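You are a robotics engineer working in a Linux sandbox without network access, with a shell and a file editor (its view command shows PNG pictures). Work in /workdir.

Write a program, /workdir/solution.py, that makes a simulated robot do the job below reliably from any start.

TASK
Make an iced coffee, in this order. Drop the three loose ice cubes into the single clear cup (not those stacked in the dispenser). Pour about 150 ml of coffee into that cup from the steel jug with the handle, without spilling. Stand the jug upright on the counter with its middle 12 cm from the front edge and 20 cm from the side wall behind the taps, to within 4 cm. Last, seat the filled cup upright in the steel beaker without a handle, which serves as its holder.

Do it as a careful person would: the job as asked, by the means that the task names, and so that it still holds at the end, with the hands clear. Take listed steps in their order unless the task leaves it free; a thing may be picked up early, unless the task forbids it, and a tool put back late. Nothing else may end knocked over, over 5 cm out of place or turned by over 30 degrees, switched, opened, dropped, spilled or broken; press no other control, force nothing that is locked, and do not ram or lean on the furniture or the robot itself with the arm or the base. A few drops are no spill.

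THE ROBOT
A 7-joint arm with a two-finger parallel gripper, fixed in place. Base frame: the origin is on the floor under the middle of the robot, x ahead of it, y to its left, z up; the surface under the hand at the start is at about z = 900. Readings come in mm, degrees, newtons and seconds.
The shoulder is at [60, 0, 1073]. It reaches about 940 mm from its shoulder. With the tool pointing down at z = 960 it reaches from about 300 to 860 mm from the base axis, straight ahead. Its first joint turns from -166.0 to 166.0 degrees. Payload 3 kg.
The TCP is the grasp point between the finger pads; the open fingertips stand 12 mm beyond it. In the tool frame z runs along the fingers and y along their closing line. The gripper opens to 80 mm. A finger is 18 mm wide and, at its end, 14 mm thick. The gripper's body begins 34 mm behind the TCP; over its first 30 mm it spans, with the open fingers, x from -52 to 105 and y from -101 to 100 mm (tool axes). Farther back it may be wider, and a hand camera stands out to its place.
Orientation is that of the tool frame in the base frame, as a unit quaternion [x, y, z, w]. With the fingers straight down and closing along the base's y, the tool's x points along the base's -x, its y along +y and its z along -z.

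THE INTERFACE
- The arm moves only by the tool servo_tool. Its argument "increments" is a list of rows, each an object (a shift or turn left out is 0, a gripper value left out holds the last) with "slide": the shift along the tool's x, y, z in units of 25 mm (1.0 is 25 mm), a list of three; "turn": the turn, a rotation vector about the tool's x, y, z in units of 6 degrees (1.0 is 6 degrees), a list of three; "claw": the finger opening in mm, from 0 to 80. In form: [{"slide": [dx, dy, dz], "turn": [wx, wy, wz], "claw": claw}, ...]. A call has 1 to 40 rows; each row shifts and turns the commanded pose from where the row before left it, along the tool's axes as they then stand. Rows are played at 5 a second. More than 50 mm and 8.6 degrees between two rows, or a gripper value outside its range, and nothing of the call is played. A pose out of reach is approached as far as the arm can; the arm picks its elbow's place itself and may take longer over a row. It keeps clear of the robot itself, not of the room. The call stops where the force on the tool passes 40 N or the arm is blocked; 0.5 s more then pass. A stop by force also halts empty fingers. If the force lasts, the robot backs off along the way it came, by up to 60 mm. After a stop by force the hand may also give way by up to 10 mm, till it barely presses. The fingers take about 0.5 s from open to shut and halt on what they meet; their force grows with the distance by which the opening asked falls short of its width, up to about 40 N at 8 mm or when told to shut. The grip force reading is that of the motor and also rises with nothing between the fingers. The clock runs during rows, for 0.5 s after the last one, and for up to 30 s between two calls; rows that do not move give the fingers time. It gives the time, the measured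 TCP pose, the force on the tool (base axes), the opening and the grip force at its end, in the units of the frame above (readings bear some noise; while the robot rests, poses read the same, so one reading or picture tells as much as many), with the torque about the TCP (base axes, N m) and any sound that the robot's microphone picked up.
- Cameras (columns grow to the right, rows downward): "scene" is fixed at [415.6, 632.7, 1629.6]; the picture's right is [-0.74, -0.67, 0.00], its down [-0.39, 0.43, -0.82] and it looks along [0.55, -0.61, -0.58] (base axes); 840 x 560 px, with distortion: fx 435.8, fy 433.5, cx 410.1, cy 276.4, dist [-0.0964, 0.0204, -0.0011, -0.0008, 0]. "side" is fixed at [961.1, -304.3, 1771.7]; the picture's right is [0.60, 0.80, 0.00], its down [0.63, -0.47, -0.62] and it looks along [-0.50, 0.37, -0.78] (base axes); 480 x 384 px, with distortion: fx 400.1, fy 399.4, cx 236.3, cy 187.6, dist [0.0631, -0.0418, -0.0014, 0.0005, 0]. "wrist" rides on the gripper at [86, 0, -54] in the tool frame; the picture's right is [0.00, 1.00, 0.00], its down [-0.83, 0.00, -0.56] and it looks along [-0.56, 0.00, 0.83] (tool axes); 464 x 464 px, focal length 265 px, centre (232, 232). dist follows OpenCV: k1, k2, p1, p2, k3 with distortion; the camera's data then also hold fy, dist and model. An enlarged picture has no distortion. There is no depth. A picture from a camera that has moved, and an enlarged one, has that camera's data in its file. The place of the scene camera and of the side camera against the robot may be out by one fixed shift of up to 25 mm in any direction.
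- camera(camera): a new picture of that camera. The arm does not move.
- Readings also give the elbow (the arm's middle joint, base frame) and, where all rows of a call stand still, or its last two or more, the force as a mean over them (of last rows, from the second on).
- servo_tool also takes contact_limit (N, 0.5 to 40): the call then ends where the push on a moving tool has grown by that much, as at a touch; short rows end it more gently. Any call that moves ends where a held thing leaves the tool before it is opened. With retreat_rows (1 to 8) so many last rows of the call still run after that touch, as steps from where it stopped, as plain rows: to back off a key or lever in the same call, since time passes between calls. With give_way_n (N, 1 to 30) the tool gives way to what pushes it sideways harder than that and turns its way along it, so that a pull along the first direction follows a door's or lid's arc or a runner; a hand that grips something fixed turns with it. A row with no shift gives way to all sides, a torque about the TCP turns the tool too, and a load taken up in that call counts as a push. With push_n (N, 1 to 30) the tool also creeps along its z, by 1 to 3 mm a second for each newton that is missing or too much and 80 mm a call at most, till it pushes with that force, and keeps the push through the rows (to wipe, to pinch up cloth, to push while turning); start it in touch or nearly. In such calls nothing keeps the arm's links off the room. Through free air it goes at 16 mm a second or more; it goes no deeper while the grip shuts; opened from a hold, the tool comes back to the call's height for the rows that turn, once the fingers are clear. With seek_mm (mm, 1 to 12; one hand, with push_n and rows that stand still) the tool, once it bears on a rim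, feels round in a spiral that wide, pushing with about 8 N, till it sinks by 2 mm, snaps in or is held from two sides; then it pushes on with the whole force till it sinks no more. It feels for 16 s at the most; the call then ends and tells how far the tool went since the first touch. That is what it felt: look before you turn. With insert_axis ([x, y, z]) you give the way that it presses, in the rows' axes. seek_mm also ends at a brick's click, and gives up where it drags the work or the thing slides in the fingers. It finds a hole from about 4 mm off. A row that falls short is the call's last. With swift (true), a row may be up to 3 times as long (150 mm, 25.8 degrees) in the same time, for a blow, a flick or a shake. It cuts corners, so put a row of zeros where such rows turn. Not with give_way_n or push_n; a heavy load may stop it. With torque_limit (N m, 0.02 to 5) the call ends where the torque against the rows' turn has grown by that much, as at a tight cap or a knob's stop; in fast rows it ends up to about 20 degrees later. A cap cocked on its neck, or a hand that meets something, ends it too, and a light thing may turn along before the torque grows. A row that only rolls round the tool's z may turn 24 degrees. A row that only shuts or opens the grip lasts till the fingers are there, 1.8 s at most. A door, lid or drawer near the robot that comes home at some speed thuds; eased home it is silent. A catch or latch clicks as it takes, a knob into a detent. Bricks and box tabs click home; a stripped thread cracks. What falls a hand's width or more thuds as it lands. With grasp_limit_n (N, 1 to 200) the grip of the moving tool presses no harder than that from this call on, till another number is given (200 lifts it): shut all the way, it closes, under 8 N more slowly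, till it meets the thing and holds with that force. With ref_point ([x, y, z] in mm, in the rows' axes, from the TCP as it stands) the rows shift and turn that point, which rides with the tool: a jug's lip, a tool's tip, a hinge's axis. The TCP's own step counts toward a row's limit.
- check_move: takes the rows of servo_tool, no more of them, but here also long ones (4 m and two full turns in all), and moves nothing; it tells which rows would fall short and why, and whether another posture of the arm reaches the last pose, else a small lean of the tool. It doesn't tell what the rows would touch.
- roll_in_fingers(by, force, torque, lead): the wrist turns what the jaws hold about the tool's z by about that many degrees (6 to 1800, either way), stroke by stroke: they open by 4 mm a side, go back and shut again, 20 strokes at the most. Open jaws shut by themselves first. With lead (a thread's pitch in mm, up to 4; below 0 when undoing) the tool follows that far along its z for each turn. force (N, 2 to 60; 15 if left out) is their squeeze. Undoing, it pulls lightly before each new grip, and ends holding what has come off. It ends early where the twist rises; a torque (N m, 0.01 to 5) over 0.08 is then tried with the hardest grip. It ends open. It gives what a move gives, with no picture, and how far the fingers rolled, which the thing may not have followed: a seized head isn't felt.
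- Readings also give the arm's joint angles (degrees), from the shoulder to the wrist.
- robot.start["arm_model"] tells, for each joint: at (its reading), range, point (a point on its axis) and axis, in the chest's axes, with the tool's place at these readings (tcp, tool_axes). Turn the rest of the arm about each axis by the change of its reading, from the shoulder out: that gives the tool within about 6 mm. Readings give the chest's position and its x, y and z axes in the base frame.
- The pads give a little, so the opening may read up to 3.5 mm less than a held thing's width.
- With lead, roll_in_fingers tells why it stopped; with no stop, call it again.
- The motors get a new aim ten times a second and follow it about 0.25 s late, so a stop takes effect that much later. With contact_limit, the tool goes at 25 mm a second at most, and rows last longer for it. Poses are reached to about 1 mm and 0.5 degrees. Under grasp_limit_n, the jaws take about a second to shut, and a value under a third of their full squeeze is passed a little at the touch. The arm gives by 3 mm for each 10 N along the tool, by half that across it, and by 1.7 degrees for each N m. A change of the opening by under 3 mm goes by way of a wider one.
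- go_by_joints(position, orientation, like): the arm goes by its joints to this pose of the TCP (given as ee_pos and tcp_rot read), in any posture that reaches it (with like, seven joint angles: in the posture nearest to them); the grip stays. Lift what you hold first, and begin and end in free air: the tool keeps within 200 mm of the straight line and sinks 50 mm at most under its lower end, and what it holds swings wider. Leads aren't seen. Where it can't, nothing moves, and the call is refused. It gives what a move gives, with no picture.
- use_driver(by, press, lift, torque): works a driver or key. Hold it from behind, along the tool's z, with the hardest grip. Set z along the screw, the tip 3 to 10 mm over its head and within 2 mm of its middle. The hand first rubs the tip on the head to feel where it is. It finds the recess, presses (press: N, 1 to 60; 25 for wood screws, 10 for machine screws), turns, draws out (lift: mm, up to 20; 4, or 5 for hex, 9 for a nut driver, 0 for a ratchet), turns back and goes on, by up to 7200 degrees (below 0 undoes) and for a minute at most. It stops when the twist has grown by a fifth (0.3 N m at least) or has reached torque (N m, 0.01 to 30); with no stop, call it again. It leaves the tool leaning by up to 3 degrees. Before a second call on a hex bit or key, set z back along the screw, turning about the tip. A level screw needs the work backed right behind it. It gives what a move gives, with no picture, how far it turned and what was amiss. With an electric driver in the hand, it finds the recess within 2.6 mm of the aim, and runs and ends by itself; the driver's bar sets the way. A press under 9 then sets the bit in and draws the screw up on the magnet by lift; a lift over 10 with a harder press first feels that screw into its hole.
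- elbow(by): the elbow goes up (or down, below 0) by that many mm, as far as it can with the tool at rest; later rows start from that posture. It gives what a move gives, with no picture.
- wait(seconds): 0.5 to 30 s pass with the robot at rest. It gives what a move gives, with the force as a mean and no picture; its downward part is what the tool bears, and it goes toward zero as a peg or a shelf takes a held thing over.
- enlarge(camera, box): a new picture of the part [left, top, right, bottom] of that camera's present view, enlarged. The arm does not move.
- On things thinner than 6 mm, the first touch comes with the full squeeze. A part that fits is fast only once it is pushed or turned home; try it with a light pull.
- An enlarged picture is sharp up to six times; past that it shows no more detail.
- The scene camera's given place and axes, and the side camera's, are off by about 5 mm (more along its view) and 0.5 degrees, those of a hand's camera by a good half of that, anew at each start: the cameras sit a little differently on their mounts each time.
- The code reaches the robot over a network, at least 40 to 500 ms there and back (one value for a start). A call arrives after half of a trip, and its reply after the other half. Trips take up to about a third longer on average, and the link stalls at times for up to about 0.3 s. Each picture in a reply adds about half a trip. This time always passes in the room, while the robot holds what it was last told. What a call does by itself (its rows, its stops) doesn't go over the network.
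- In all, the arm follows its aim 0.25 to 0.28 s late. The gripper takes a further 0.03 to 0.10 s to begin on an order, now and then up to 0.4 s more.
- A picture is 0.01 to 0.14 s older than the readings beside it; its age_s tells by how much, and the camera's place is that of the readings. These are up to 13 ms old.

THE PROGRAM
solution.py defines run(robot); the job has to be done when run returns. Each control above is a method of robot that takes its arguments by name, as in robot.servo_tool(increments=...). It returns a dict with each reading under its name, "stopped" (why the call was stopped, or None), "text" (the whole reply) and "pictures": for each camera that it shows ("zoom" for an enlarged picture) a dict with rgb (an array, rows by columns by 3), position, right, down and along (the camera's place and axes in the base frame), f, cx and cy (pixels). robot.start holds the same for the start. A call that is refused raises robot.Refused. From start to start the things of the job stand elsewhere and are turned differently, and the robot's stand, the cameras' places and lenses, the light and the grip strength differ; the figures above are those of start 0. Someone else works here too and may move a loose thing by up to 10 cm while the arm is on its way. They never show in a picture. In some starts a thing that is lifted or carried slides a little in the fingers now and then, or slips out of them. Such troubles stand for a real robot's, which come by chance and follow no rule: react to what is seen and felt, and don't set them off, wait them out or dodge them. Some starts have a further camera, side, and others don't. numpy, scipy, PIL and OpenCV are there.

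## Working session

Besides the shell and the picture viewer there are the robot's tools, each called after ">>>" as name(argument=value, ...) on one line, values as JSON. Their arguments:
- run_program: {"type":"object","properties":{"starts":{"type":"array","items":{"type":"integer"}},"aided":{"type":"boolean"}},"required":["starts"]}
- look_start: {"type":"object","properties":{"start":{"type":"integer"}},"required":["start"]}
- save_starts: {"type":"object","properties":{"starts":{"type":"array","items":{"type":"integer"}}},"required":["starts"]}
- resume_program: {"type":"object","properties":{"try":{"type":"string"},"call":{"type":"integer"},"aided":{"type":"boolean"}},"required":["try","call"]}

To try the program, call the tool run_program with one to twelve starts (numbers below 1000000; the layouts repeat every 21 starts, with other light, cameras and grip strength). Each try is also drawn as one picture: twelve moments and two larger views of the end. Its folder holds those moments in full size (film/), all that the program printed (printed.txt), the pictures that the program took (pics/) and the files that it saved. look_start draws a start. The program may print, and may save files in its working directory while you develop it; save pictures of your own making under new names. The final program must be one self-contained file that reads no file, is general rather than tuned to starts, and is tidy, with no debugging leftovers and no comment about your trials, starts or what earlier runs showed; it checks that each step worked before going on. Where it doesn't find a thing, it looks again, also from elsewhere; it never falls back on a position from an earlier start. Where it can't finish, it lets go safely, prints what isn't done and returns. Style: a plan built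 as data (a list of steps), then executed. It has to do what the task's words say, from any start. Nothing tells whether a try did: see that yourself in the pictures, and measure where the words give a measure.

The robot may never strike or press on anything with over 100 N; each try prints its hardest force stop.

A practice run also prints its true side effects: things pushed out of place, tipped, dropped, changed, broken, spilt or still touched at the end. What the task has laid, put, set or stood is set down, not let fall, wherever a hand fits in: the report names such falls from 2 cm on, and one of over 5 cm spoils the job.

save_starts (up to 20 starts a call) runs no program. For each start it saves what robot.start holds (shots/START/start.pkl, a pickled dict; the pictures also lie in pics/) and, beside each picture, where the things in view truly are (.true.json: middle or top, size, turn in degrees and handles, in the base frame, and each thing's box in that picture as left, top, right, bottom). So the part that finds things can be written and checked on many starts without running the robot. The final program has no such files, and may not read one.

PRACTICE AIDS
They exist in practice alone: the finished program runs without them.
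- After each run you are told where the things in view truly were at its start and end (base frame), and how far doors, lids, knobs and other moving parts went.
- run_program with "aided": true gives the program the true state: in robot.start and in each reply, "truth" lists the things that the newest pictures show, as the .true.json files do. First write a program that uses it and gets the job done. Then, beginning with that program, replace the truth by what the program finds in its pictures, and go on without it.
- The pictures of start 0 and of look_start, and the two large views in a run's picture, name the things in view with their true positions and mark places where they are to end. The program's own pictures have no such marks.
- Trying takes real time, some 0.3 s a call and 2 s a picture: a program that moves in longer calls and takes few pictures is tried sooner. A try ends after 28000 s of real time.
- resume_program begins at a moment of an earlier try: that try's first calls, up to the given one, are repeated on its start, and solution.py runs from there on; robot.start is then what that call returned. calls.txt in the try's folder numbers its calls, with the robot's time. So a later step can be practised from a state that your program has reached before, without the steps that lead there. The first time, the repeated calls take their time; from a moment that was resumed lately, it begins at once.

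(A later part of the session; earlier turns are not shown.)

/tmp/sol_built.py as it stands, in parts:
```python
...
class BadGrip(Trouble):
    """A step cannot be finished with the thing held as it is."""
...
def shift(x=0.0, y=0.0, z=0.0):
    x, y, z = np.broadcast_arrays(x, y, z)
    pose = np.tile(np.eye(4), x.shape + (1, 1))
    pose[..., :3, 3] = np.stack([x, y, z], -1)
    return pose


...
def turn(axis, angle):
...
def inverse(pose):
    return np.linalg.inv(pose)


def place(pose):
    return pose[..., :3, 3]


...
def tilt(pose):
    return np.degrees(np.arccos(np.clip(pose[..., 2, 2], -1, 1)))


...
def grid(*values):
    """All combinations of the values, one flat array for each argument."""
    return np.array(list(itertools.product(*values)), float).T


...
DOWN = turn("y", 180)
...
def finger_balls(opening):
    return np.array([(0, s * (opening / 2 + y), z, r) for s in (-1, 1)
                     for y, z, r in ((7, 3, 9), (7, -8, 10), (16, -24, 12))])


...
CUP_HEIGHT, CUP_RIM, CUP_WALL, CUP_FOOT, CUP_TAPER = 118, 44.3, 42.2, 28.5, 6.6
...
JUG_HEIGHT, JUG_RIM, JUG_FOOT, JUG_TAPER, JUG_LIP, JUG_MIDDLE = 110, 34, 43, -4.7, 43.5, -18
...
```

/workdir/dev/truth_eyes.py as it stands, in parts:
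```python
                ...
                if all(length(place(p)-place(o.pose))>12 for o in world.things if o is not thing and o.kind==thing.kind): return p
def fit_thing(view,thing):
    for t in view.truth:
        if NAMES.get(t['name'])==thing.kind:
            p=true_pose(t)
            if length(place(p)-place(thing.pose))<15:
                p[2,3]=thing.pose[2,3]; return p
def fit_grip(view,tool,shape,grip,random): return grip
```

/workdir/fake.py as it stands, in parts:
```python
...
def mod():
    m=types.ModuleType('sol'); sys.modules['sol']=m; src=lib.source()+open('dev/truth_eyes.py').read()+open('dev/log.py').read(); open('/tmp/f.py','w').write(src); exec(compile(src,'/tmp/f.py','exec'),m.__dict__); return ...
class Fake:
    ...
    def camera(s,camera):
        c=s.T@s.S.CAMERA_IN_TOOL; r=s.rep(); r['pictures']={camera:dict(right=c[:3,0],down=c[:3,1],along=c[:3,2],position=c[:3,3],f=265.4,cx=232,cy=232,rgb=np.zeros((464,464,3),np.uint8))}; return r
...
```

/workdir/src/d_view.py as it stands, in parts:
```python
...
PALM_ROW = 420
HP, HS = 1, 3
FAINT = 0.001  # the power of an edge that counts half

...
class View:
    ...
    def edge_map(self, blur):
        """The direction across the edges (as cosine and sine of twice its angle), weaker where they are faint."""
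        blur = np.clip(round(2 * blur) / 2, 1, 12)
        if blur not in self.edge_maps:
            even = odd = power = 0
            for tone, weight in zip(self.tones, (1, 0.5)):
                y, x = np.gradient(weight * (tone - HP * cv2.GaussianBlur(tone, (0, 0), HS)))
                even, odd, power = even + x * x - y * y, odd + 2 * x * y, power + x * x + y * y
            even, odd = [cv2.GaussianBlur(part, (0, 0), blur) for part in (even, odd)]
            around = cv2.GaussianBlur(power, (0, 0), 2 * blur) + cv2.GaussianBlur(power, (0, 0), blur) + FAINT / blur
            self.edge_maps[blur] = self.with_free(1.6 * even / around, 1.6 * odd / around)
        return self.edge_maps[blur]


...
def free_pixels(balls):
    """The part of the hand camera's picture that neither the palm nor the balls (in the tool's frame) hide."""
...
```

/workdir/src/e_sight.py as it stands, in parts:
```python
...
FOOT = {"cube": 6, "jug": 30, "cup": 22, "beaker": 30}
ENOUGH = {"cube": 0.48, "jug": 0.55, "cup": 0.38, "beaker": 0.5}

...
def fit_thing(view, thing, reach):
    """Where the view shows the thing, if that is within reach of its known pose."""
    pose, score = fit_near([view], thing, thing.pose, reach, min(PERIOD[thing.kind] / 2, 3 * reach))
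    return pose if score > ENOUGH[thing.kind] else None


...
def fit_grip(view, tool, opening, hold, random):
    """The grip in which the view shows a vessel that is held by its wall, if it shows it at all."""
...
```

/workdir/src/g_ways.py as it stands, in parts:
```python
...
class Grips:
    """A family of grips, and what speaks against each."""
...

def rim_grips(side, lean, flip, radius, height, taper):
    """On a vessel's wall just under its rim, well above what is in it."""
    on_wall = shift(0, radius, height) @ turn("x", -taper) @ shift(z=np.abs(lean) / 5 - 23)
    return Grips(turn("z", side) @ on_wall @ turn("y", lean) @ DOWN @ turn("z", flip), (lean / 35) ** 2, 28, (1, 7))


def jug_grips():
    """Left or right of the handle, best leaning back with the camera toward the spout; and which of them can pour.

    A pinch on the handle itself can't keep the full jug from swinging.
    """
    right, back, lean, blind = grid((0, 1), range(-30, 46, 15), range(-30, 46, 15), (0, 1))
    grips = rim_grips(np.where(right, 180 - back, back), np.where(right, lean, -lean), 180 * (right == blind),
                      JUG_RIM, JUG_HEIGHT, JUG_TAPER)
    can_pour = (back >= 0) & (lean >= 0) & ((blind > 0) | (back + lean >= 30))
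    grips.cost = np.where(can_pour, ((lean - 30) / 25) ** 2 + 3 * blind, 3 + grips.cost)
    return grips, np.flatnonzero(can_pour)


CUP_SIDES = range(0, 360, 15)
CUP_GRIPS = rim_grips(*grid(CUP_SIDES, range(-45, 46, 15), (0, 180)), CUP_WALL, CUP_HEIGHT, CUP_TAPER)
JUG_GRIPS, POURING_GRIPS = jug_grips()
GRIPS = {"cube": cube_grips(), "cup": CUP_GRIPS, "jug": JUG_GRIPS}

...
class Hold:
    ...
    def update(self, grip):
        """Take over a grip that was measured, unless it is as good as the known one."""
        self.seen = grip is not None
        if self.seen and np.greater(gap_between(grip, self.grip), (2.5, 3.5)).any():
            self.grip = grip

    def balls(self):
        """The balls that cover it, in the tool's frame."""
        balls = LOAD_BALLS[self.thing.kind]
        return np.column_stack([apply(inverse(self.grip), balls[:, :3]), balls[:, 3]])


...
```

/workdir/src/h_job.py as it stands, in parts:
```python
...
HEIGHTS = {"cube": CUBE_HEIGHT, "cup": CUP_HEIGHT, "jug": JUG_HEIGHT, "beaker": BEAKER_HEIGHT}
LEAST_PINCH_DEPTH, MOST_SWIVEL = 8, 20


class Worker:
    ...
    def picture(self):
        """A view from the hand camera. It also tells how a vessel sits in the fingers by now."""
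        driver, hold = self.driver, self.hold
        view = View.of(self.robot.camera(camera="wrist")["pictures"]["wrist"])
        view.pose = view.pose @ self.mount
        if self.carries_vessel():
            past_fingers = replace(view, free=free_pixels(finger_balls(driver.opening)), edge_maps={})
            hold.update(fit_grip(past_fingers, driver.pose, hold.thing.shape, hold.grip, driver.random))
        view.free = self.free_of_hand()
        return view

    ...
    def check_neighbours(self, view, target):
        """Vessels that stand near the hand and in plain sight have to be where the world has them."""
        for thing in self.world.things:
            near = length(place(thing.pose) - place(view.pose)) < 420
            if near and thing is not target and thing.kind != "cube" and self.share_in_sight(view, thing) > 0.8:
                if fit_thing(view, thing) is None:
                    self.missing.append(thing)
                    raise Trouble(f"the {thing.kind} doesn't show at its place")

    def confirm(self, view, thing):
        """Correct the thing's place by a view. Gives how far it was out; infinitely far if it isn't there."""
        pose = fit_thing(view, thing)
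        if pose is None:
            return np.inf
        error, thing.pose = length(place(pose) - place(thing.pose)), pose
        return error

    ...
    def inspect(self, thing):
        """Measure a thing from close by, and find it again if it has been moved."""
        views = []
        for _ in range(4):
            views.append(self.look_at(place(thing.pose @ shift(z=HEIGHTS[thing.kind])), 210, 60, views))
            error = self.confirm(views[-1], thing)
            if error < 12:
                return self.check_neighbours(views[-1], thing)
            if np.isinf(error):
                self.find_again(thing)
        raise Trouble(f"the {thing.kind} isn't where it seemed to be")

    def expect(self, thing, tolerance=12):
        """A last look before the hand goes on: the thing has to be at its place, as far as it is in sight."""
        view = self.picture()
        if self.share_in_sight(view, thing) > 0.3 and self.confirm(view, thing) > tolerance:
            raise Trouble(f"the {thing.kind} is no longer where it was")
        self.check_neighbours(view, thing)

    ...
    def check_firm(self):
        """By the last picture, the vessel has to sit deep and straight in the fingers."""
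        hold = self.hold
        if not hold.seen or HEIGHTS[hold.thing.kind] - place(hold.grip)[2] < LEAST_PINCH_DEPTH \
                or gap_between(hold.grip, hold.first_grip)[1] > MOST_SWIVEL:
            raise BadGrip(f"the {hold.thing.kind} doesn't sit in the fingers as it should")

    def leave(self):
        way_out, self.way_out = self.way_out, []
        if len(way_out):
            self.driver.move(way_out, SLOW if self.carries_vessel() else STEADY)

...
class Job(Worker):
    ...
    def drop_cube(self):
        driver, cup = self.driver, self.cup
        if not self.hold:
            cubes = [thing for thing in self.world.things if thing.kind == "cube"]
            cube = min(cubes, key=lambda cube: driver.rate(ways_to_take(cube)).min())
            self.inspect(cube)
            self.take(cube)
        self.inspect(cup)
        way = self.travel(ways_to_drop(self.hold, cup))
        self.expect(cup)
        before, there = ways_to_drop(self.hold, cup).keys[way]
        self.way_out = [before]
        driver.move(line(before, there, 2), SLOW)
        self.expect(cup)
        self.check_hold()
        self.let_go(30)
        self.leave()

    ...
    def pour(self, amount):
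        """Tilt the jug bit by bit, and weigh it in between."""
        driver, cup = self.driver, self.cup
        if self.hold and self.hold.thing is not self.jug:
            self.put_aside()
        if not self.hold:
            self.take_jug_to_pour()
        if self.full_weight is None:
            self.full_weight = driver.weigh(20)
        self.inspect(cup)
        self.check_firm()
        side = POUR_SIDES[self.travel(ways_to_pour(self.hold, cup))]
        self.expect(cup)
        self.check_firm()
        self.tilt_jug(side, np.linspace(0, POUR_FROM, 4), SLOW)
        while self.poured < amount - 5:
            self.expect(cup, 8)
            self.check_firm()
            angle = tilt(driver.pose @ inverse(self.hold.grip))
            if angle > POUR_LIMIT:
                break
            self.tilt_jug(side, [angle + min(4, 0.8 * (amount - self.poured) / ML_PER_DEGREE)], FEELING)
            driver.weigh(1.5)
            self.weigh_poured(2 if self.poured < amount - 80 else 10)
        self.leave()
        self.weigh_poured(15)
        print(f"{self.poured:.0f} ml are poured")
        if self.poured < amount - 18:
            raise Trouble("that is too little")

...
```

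```bash
cd /workdir; python3 - <<'E'
d=open('src/d_view.py').read()
d=d.replace("HP, HS = 1, 3\n","").replace("tone - HP * cv2.GaussianBlur(tone, (0, 0), HS)","tone - cv2.GaussianBlur(tone, (0, 0), 3)")
d=d.replace('"""The direction across the edges (as cosine and sine of twice its angle), weaker where they are faint."""','"""The direction across sharp edges (as cosine and sine of twice its angle), weaker where they are faint."""')
open('src/d_view.py','w').write(d)
e=open('src/e_sight.py').read()
e=e.replace('{"cube": 0.48, "jug": 0.55, "cup": 0.38, "beaker": 0.5}','{"cube": 0.36, "jug": 0.55, "cup": 0.35, "beaker": 0.38}')
open('src/e_sight.py','w').write(e)
g=open('src/g_ways.py').read()
a=g.index('def rim_grips'); b=g.index('JUG_GRIPS, POURING_GRIPS')
g=g[:a]+'''def rim_grips(side, lean, flip, radius, height, taper):
    """On a vessel's wall, as deep as the palm allows, for the wall may slide. A lean raises the camera."""
    palm = 34 * np.cos(np.radians(lean)) - 20 * np.abs(np.sin(np.radians(lean)))
    depth = np.minimum(palm - 3 + taper / 3, 27)
    on_wall = turn("z", side) @ shift(0, radius, height) @ turn("x", -taper) @ shift(z=-depth)
    return Grips(on_wall @ DOWN @ turn("z", flip) @ turn("y", lean), (27 - depth) / 3.5, 28, (1, 7))


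def jug_grips():
    """Left or right of the handle, best with the camera toward the spout; and which of them can pour.

    A pinch on the handle itself can't keep the full jug from swinging.
    """
    right, back, lean, blind = grid((0, 1), range(-30, 46, 15), range(0, 31, 10), (0, 1))
    grips = rim_grips(np.where(right, 180 - back, back), lean, 180 * (right == blind), JUG_RIM, JUG_HEIGHT, JUG_TAPER)
    can_pour = (back >= 0) & np.where(blind, lean == 0, back + lean >= 25)
    grips.cost = grips.cost + 3 * blind * can_pour
    return grips, np.flatnonzero(can_pour)


CUP_SIDES = range(0, 360, 15)
CUP_GRIPS = rim_grips(*grid(CUP_SIDES, (-12, 0, 12, 24, 35, 45), (0, 180)), CUP_WALL, CUP_HEIGHT, CUP_TAPER)
'''+g[b:]
g=g.replace('''    def balls(self):''','''    def is_firm(self):
        slide = place(self.grip)[2] - place(self.first_grip)[2]
        return self.seen and slide < 8 and tilt(self.grip @ inverse(self.first_grip)) < 16

    def balls(self):''')
open('src/g_ways.py','w').write(g)
h=open('src/h_job.py').read()
h=h.replace("LEAST_PINCH_DEPTH, MOST_SWIVEL = 8, 20\n","")
h=h.replace('''            past_fingers = replace(view, free=free_pixels(finger_balls(driver.opening)), edge_maps={})
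            hold.update(fit_grip(past_fingers, driver.pose, hold.thing.shape, hold.grip, driver.random))
''','''            hold.update(fit_grip(view, driver.pose, driver.opening, hold, driver.random))
''')
h=h.replace("if fit_thing(view, thing) is None:","if fit_thing(view, thing, 12) is None:")
h=h.replace("def confirm(self, view, thing):","def confirm(self, view, thing, reach):").replace("pose = fit_thing(view, thing)\n","pose = fit_thing(view, thing, reach)\n")
h=h.replace('''error = self.confirm(views[-1], thing)
            if error < 12:''','''error = self.confirm(views[-1], thing, 12 if thing.kind == "cube" else 24)
            if error < 8:''')
h=h.replace("def expect(self, thing, tolerance=12):","def expect(self, thing, tolerance=9):").replace("> 0.3 and self.confirm(view, thing) > tolerance","> 0.4 and self.confirm(view, thing, 6) > tolerance").replace("self.expect(cup, 8)","self.expect(cup)")
a=h.index('        """By the last picture, the vessel'); b=h.index('    def leave(self)')
h=h[:a]+'''        if not self.hold.is_firm():
            raise BadGrip(f"the {self.hold.thing.kind} doesn't sit in the fingers as it should")

'''+h[b:]
open('src/h_job.py','w').write(h)
t=open('dev/truth_eyes.py').read().replace("def fit_thing(view,thing):","def fit_thing(view,thing,reach):").replace("def fit_grip(view,tool,shape,grip,random): return grip","def fit_grip(view,tool,opening,hold,random): return hold.grip"); open('dev/truth_eyes.py','w').write(t)
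E
export OMP_NUM_THREADS=1; python3 fake.py 0 2 4 6 8 10 12 14 16 18 20 > /tmp/o1 2>&1 &  python3 fake.py 1 3 5 7 9 11 13 15 17 19 2>&1 | tail -12; wait; tail -12 /tmp/o1
```

```text
1 t 379 [175/57] cpu 17 pictures 58 rooms [ 46.1  33.6  -0.1 -28.5] cub0 cub0 cub20 cup14 jug11 cup14 []
3 t 351 [156/50] cpu 15 pictures 51 rooms [ 23.   19.2  -0.3 -47.4] cub0 cub0 cub20 jug5 cup25 []
5 t 363 [175/57] cpu 18 pictures 58 rooms [ 39.2  20.8  -0.4 -36.5] cub20 cub10 cub22 cup14 jug11 cup36 []
7 t 372 [174/57] cpu 14 pictures 58 rooms [ 33.   17.2  -0.3 -57.8] cub0 cub0 cub20 cup14 jug11 cup7 []
9 t 338 [155/50] cpu 13 pictures 51 rooms [ 27.9   9.2  -0.1 -40. ] cub0 cub20 cub22 jug5 cup14 []
11 t 339 [155/50] cpu 13 pictures 51 rooms [ 45.9  23.   -0.  -31.6] cub0 cub0 cub20 jug5 cup7 []
13 t 323 [155/50] cpu 14 pictures 51 rooms [ 30.6  16.2  -0.4 -46.6] cub0 cub0 cub22 jug21 cup25 []
15 t 349 [155/50] cpu 13 pictures 51 rooms [ 50.7  23.   -0.2 -46.6] cub0 cub20 cub20 jug11 cup14 []
17 t 380 [175/57] cpu 16 pictures 58 rooms [ 25.3  17.1  -0.1 -49.6] cub20 cub20 cub20 cup25 jug5 cup14 []
19 t 336 [155/50] cpu 16 pictures 51 rooms [ 32.7  21.   -0.4 -52.8] cub10 cub0 cub41 jug21 cup25 []
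0 t 341 [155/50] cpu 15 pictures 51 rooms [ 33.8  23.   -0.3 -31.7] cub0 cub20 cub10 jug5 cup14 []
2 t 377 [175/57] cpu 16 pictures 58 rooms [ 35.3  27.5  -0.1 -39.8] cub0 cub0 cub22 cup14 jug11 cup45 []
4 t 328 [154/50] cpu 14 pictures 51 rooms [ 49.6  19.9  -0.3 -40.5] cub0 cub20 cub22 jug30 cup14 []
6 t 341 [155/50] cpu 13 pictures 51 rooms [ 47.2  18.6  -0.3 -82.6] cub0 cub0 cub10 jug11 cup7 []
8 t 319 [154/50] cpu 13 pictures 51 rooms [ 41.   23.   -0.2 -44.3] cub0 cub22 cub20 jug5 cup14 []
10 t 332 [155/50] cpu 14 pictures 51 rooms [ 36.1  22.1  -0.2 -40.3] cub0 cub20 cub20 jug11 cup14 []
12 t 365 [175/57] cpu 17 pictures 58 rooms [ 29.3  17.9  -0.2 -31. ] cub0 cub0 cub0 cup14 jug5 cup14 []
14 t 338 [155/50] cpu 13 pictures 51 rooms [ 30.1  16.2  -0.4 -64.4] cub0 cub20 cub10 jug11 cup14 []
16 t 335 [156/50] cpu 13 pictures 51 rooms [ 22.2  30.7  -0.1 -46.7] cub20 cub20 cub0 jug21 cup25 []
18 t 373 [176/57] cpu 18 pictures 58 rooms [ 43.5  23.   -0.1 -29.1] cub0 cub0 cub20 cup7 jug5 cup14 []
20 t 379 [175/57] cpu 25 pictures 58 rooms [ 34.7  20.1  -0.3 -48.6] cub0 cub0 cub22 jug11 jug21 cup25 []
```

```bash
cd /workdir && wc -l src/*.py && cat build.py && cat src/a_geometry.py src/b_arm.py src/c_world.py
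```

```text
  117 src/a_geometry.py
  104 src/b_arm.py
  141 src/c_world.py
   96 src/d_view.py
  221 src/e_sight.py
  182 src/f_motion.py
  154 src/g_ways.py
  451 src/h_job.py
 1466 total
import sys,lib
s=lib.source()+''.join(open(f'dev/{n}.py').read() for n in sys.argv[1:])
open('solution.py','w').write(s); print(len(s.splitlines()),'lines')
"""Make an iced coffee: ice into the cup, coffee onto it, the jug to its place, the cup into its holder.

Lengths are in mm and angles in degrees. A pose is a 4 x 4 matrix; most functions take stacks of them.
The counter's frame has its origin on the worktop where the front edge meets the side wall, x toward
the back, y along the front edge and z up.
"""
import itertools
from contextlib import suppress
from dataclasses import dataclass, field, replace
from functools import cached_property
from operator import itemgetter

import cv2
import numpy as np
from scipy import ndimage
from scipy.spatial.transform import Rotation


class Trouble(Exception):
    """A step cannot be finished as it was begun."""


class BadGrip(Trouble):
    """A step cannot be finished with the thing held as it is."""


# ---------------------------------------------------------------- poses

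def shift(x=0.0, y=0.0, z=0.0):
    x, y, z = np.broadcast_arrays(x, y, z)
    pose = np.tile(np.eye(4), x.shape + (1, 1))
    pose[..., :3, 3] = np.stack([x, y, z], -1)
    return pose


def at(point):
    return shift(*np.moveaxis(np.asarray(point, float), -1, 0))


def turn(axis, angle):
    angle = np.radians(angle)
    i, j = {"x": (1, 2), "y": (2, 0), "z": (0, 1)}[axis]
    pose = np.tile(np.eye(4), np.shape(angle) + (1, 1))
    pose[..., i, i] = pose[..., j, j] = np.cos(angle)
    pose[..., j, i] = np.sin(angle)
    pose[..., i, j] = -np.sin(angle)
    return pose


def inverse(pose):
    return np.linalg.inv(pose)


def place(pose):
    return pose[..., :3, 3]


def apply(pose, points):
    """The points (..., n, 3), given in the pose's frame, in the frame above it."""
    return np.asarray(points) @ np.swapaxes(pose[..., :3, :3], -1, -2) + pose[..., None, :3, 3]


def length(vector):
    return np.linalg.norm(vector, axis=-1)


def heading(pose):
    return np.degrees(np.arctan2(pose[..., 1, 0], pose[..., 0, 0]))


def tilt(pose):
    return np.degrees(np.arccos(np.clip(pose[..., 2, 2], -1, 1)))


def wrap(angle, period=360):
    return (angle + period / 2) % period - period / 2


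def turn_between(a, b):
    """The rotation vector (radians, outer axes) that turns pose a into pose b."""
    change = b[..., :3, :3] @ np.swapaxes(a[..., :3, :3], -1, -2)
    return Rotation.from_matrix(change.reshape(-1, 3, 3)).as_rotvec().reshape(change.shape[:-1])


def turned(vector):
    vector = np.asarray(vector, float)
    pose = np.tile(np.eye(4), vector.shape[:-1] + (1, 1))
    pose[..., :3, :3] = Rotation.from_rotvec(vector.reshape(-1, 3)).as_matrix().reshape(vector.shape + (3,))
    return pose


def gap_between(a, b):
    """How far two poses are apart, in mm and in degrees."""
    return length(place(a) - place(b)), np.degrees(length(turn_between(a, b)))


def line(a, b, count):
    """Poses on the straight way from a to b, without a; the new axis comes before the matrices."""
    a, b = np.broadcast_arrays(a, b)
    share = np.arange(1, count + 1)[:, None] / count
    poses = turned(turn_between(a, b)[..., None, :] * share) @ a[..., None, :, :]
    poses[..., :3, 3] = place(a)[..., None, :] + (place(b) - place(a))[..., None, :] * share
    return poses


def grid(*values):
    """All combinations of the values, one flat array for each argument."""
    return np.array(list(itertools.product(*values)), float).T


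def ring(radius, height, count):
    angle = np.arange(count) * 2 * np.pi / count
    return np.stack([radius * np.cos(angle), radius * np.sin(angle), np.full(count, float(height))], -1)


DOWN = turn("y", 180)


# ---------------------------------------------------------------- the arm

# Each joint: link length, twist and offset (modified Denavit-Hartenberg), its angle at reading 0, its sense.
JOINTS = [(0, 0, 0, 0, 1), (0, -90, 0, 0, 1), (0, 90, 316, 0, 1), (82.5, 90, 0, 0, -1),
          (-82.5, -90, 384, 0, 1), (0, 90, 0, 180, -1), (88, 90, 0, 45, 1)]
FLANGE_TO_TOOL = shift(z=207) @ turn("z", 135)
STRAIGHT_ELBOW = 31

# Balls (x, y, z, radius) that cover the links, by joint number, and the hand, in the tool's frame.
LINK_BALLS = {
    2: [(0, 0, -160, 62), (0, 0, -110, 62), (0, 0, -60, 58), (20, 10, -15, 58), (82, 20, 0, 58), (82, 60, 0, 56)],
    3: [(0, 0, 20, 58), (0, 0, 60, 56), (-82, 60, 0, 58), (-82, 100, 0, 60)],
    4: [(0, 0, -230, 60), (0, 35, -185, 54), (0, 75, -140, 40), (0, 85, -100, 38), (0, 88, -62, 40),
        (0, 50, 0, 58), (0, 82, 0, 56)],
    5: [(0, 0, 8, 56), (45, 12, 0, 52), (88, 38, 0, 52), (88, -5, 0, 49), (88, -40, 0, 47)],
    6: [(0, 0, 78, 48)],
}
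HAND_BALLS = np.array(
    [(0, y, -53, 20) for y in np.linspace(-85, 85, 13)] + [(0, y, -79, 28) for y in np.linspace(-77, 77, 8)]
    + [(0, s * y, -116, r) for s in (-1, 1) for y, r in ((58, 30), (84, 22))]
    + [(-40, y, z, 17) for y in (-8, 8) for z in (-56, -80)]
    + [(97, 0, -70, 27), (72, 0, -82, 12), (50, 0, -92, 13)])
FINGER_TIP = 12
CAMERA_IN_TOOL = shift(86, 0, -54) @ turn("y", -34.26) @ turn("z", 90)


def finger_balls(opening):
    return np.array([(0, s * (opening / 2 + y), z, r) for s in (-1, 1)
                     for y, z, r in ((7, 3, 9), (7, -8, 10), (16, -24, 12))])


class Arm:
    """Kinematics for stacks of joint angles."""

    def __init__(self, start):
        model = start["arm_model"]
        self.shoulder = np.add(start["chest position"], model["point"][0])
        self.low, self.high = np.array(model["range"], float).T
        self.low[3] = STRAIGHT_ELBOW
        self.links = [turn("x", twist) @ shift(reach, 0, offset) for reach, twist, offset, _, _ in JOINTS]
        self.links[0] = at(self.shoulder)
        self.zero, self.sense = np.array(JOINTS)[:, 3:].T

    def frames(self, joints):
        """The poses of the seven links and of the tool."""
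        turns = turn("z", self.zero + self.sense * joints)
        frames = [np.eye(4)]
        for k, link in enumerate(self.links):
            frames.append(frames[-1] @ link @ turns[..., k, :, :])
        return frames[1:] + [frames[-1] @ FLANGE_TO_TOOL]

    def tool(self, joints):
        return self.frames(joints)[-1]

    def solve(self, joints, goal, rounds=3):
        """Move the joints by as little as it takes to reach the goal; tell where that worked."""
        for count in range(rounds + 1):
            *links, tool = self.frames(joints)
            error = np.concatenate([(place(goal) - place(tool)) / 400, turn_between(tool, goal)], -1)
            if count == rounds:
                return joints, length(error) < 0.004
            axes = np.stack([link[..., :3, 2] for link in links], -2) * self.sense[:, None]
            levers = place(tool)[..., None, :] - np.stack([place(link) for link in links], -2)
            jacobian = np.concatenate([np.cross(axes, levers) / 400, axes], -1)
            square = np.swapaxes(jacobian, -1, -2) @ jacobian + 2e-4 * np.eye(6)
            step = np.degrees(jacobian @ np.linalg.solve(square, error[..., None]))[..., 0]
            step /= np.maximum(1, np.abs(step).max(-1, keepdims=True) / 25)
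            joints = np.clip(joints + step, self.low, self.high)

    def postures(self, goals, swings):
        """Postures for each goal, with the elbow swung to several sides: (index of the goal, joints)."""
        index, swing = grid(range(len(goals)), swings)
        index = index.astype(int)
        goals = goals[index]
        away = place(goals) - 200 * goals[:, :3, 2] - self.shoulder
        joints = np.tile([0.0, -15, 0, 115, 0, 75, 0], (len(goals), 1))
        joints[:, 0] = np.degrees(np.arctan2(away[:, 1], away[:, 0])) + swing
        joints[:, 2] = -swing
        roll = heading(inverse(self.tool(joints)) @ goals)
        middle = (self.low[6] + self.high[6]) / 2
        joints[:, 6] = np.clip(middle + wrap(roll - middle), self.low[6] + 10, self.high[6] - 10)
        joints, reached = self.solve(joints, goals, 14)
        return index[reached], joints[reached]

    def follow(self, joints, paths):
        """The joints along each path (n, steps, 4, 4), and which paths the arm can follow smoothly."""
        joints = np.broadcast_to(joints, (len(paths), 7))
        trail = np.repeat(joints[:, None], paths.shape[1] + 1, 1)
        alive = np.arange(len(paths))
        for k in range(paths.shape[1]):
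            if len(alive):
                moved, reached = self.solve(trail[alive, k], paths[alive, k])
                smooth = np.abs(moved - trail[alive, k]).max(-1) < 30
                trail[alive, k + 1] = moved
                alive = alive[reached & smooth]
        return trail[:, 1:], np.isin(np.arange(len(paths)), alive)

    def strain(self, joints):
        """0 for an easy posture, about 1 for each joint at its end."""
        room = np.minimum(joints - self.low, self.high - joints)
        easy = np.array([25, 20, 25, 18, 25, 15, 25])
        return (np.clip(1 - room / easy, 0, 1) ** 2).sum(-1) + (joints[..., 2] / 150) ** 2


# ---------------------------------------------------------------- the workplace

COUNTER_HEIGHT = 900
TALLEST = 120

# The fixed furniture in the counter's frame. Boxes: x, y and z ranges.
BOXES = [
    ((0, 1400), (-50, 0), (0, 1100)),           # side wall
    ((-440, -80), (-300, -140), (-900, 640)),   # order kiosk
    ((-400, -260), (-140, -40), (20, 100)),     # its shelf
    ((42, 56), (572, 1190), (0, 204)),          # frame of the pick-up hatches
    ((42, 74), (592, 1170), (0, 174)),          # its door guides
    ((70, 304), (606, 1136), (0, 19)),          # pick-up trays
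    ((88, 192), (614, 1128), (0, 46)),          # their dishes
    ((-100, 1400), (-50, 2200), (1000, 1200)),  # roof
]
MACHINE = shift(685, 385) @ turn("z", -20)
MACHINE_BOXES = [((0, 550), (-222, 222), (0, 90)), ((125, 550), (-222, 222), (0, 300)),
                 ((34, 550), (-230, 230), (283, 560))]
TAPS = [((274, 208), (316, 329)), ((334, 195), (334, 329)), ((394, 208), (351, 329))]  # foot, mouth
TAP_STEM, TAP_MOUTH, TAP_TUBE, TAP_FOOT = 270, 252, 7, 25
DRAIN, DRAIN_RADIUS = (333, 334), 57
PLATE, PLATE_RADIUS = (566, 1089), 160
# The robot's own column and the mast on its stand, in the base frame: middle, radius, top.
STAND = [((60, 0), 85, 1130), ((-160, 175), 35, 1700)]

# The loose things, in a frame at the middle of their foot. The jug's x points to its spout.
CUBE_SIDE, CUBE_HEIGHT = 20.5, 19
CUP_HEIGHT, CUP_RIM, CUP_WALL, CUP_FOOT, CUP_TAPER = 118, 44.3, 42.2, 28.5, 6.6
BEAKER_HEIGHT, BEAKER_RADIUS, BEAKER_BORE, BEAKER_SEAT = 88, 43.5, 37, 26
JUG_HEIGHT, JUG_RIM, JUG_FOOT, JUG_TAPER, JUG_LIP, JUG_MIDDLE = 110, 34, 43, -4.7, 43.5, -18
# Upright cylinders (x, radius, bottom, top) that cover them as they stand ...
CYLINDERS = {
    "cube": [(0, 14, 0, 20)],
    "cup": [(0, 36, 0, 60), (0, 41, 60, 105), (0, 45, 105, 119)],
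    "beaker": [(0, 44, 0, 89)],
    "jug": [(0, 43, 0, 60), (0, 38, 60, 111), (28, 15, 90, 111), (-50, 12, 30, 100), (-70, 12, 42, 92)],
}
# ... and balls that cover them as they are carried.
LOAD_BALLS = {
    "cube": np.array([(0, 0, 10, 12)]),
    "cup": np.array([(*p, r) for a, z, r in ((17, 12, 13), (20, 38, 15), (23, 68, 15), (31, 104, 14))
                     for p in ring(a, z, 8)]),
    "jug": np.array([(*p, r) for a, z, r in ((31, 11, 13), (27, 36, 15), (22, 66, 16), (23, 98, 13))
                     for p in ring(a, z, 10)]
                    + [(35, 0, 103, 9), (-52, 0, 91, 10), (-68, 0, 82, 11), (-72, 0, 62, 11), (-58, 0, 44, 11)]),
}


@dataclass(eq=False)
class Thing:
    kind: str
    shape: "Shape"
    pose: np.ndarray = None


def outside(*excess):
    """The signed distance to a solid, from the amounts by which a point passes its bounds."""
    return np.sqrt(sum(np.maximum(e, 0) ** 2 for e in excess)) + np.minimum(np.maximum.reduce(excess), 0)


def box_distance(coordinates, ranges):
    return outside(*[np.abs(c - (a + b) / 2) - (b - a) / 2 for c, (a, b) in zip(coordinates, ranges)])


def cylinder_distance(coordinates, middle, radius, bottom, top):
    x, y, z = coordinates
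    across = np.sqrt((x - float(middle[0])) ** 2 + (y - float(middle[1])) ** 2)
    return outside(across - radius, np.abs(z - (bottom + top) / 2) - (top - bottom) / 2)


def tap_distance(coordinates, foot, mouth):
    x, y, z = coordinates
    arch = float(length(np.subtract(mouth, foot))) / 2
    ex, ey = (mouth[0] - foot[0]) / arch / 2, (mouth[1] - foot[1]) / arch / 2
    along = (x - foot[0]) * ex + (y - foot[1]) * ey - arch
    aside = (x - foot[0]) * ey - (y - foot[1]) * ex
    above = np.sqrt(along ** 2 + (z - TAP_STEM) ** 2) - arch
    below = np.minimum(np.abs(along + arch), np.sqrt((along - arch) ** 2 + np.maximum(TAP_MOUTH - z, 0) ** 2))
    tube = np.sqrt(np.where(z > TAP_STEM, above, below) ** 2 + aside ** 2) - TAP_TUBE
    return np.minimum.reduce([tube, cylinder_distance(coordinates, foot, TAP_FOOT, 0, 10),
                              cylinder_distance(coordinates, foot, 13, 0, 28)])


def coordinates_in(pose, points):
    return np.ascontiguousarray(apply(inverse(pose), points.reshape(-1, 3)).T, np.float32)


@dataclass
class World:
    """Where the counter and the loose things are, in the base frame."""
    counter: np.ndarray
    things: list = field(default_factory=list)
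    unseen: float = 0.0  # up to this height there may be things whose place isn't known

    def standing(self, x, y, angle=0.0):
        """The pose of something that stands at this place of the counter."""
        return self.counter @ shift(x, y) @ turn("z", angle)

    def on_counter(self, points):
        return apply(inverse(self.counter), np.reshape(points, (-1, 3))).reshape(np.shape(points))

    def distance(self, points, without=(), worktop=True):
        """How far the points are from the furniture and from the loose things, but for those named."""
        here, machine = coordinates_in(self.counter, points), coordinates_in(self.counter @ MACHINE, points)
        parts = [box_distance(here, box) for box in BOXES] + [box_distance(machine, box) for box in MACHINE_BOXES]
        parts += [tap_distance(here, *tap) for tap in TAPS]
        if worktop:
            parts.append(outside(-here[0], here[2] - self.unseen))
        for thing in self.things:
            if thing not in without:
                for x, *size in CYLINDERS[thing.kind]:
                    parts.append(cylinder_distance(here, self.on_counter(place(thing.pose @ shift(x))), *size))
        return np.minimum.reduce(parts).reshape(points.shape[:-1])

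    def hides(self, eyes, points, without=()):
        """For each eye (n, 3) and each point (m, 3): whether something stands between them."""
        rays = points + np.linspace(0, 1, 20)[1:, None, None, None] * (eyes[:, None] - points)
        return self.distance(rays, without, worktop=False).min(0) < -3

    def clearance(self, poses, balls, without=(), worktop=True):
        """The least room round balls that ride with the poses."""
        flat = poses.reshape(-1, 4, 4)
        room = [(self.distance(apply(flat[k:k + 600], balls[:, :3]), without, worktop) - balls[:, 3]).min(-1)
                for k in range(0, len(flat), 600)]
        return np.concatenate(room + [[]]).reshape(poses.shape[:-2])

    def arm_clearance(self, arm, joints):
        """The least room round the links, and between the moving parts and the robot's stand."""
        frames = arm.frames(joints)
        room = np.full(joints.shape[:-1], np.inf)
        for k, balls in [*LINK_BALLS.items(), (7, HAND_BALLS)]:
            balls = np.array(balls, float)
            if k < 7:
                room = np.minimum(room, self.clearance(frames[k], balls))
            points = np.moveaxis(apply(frames[k], balls[:, :3]), -1, 0)
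            for middle, radius, top in STAND[k < 5:]:
                room = np.minimum(room, (cylinder_distance(points, middle, radius, 0, top) - balls[:, 3]).min(-1))
        return room
```

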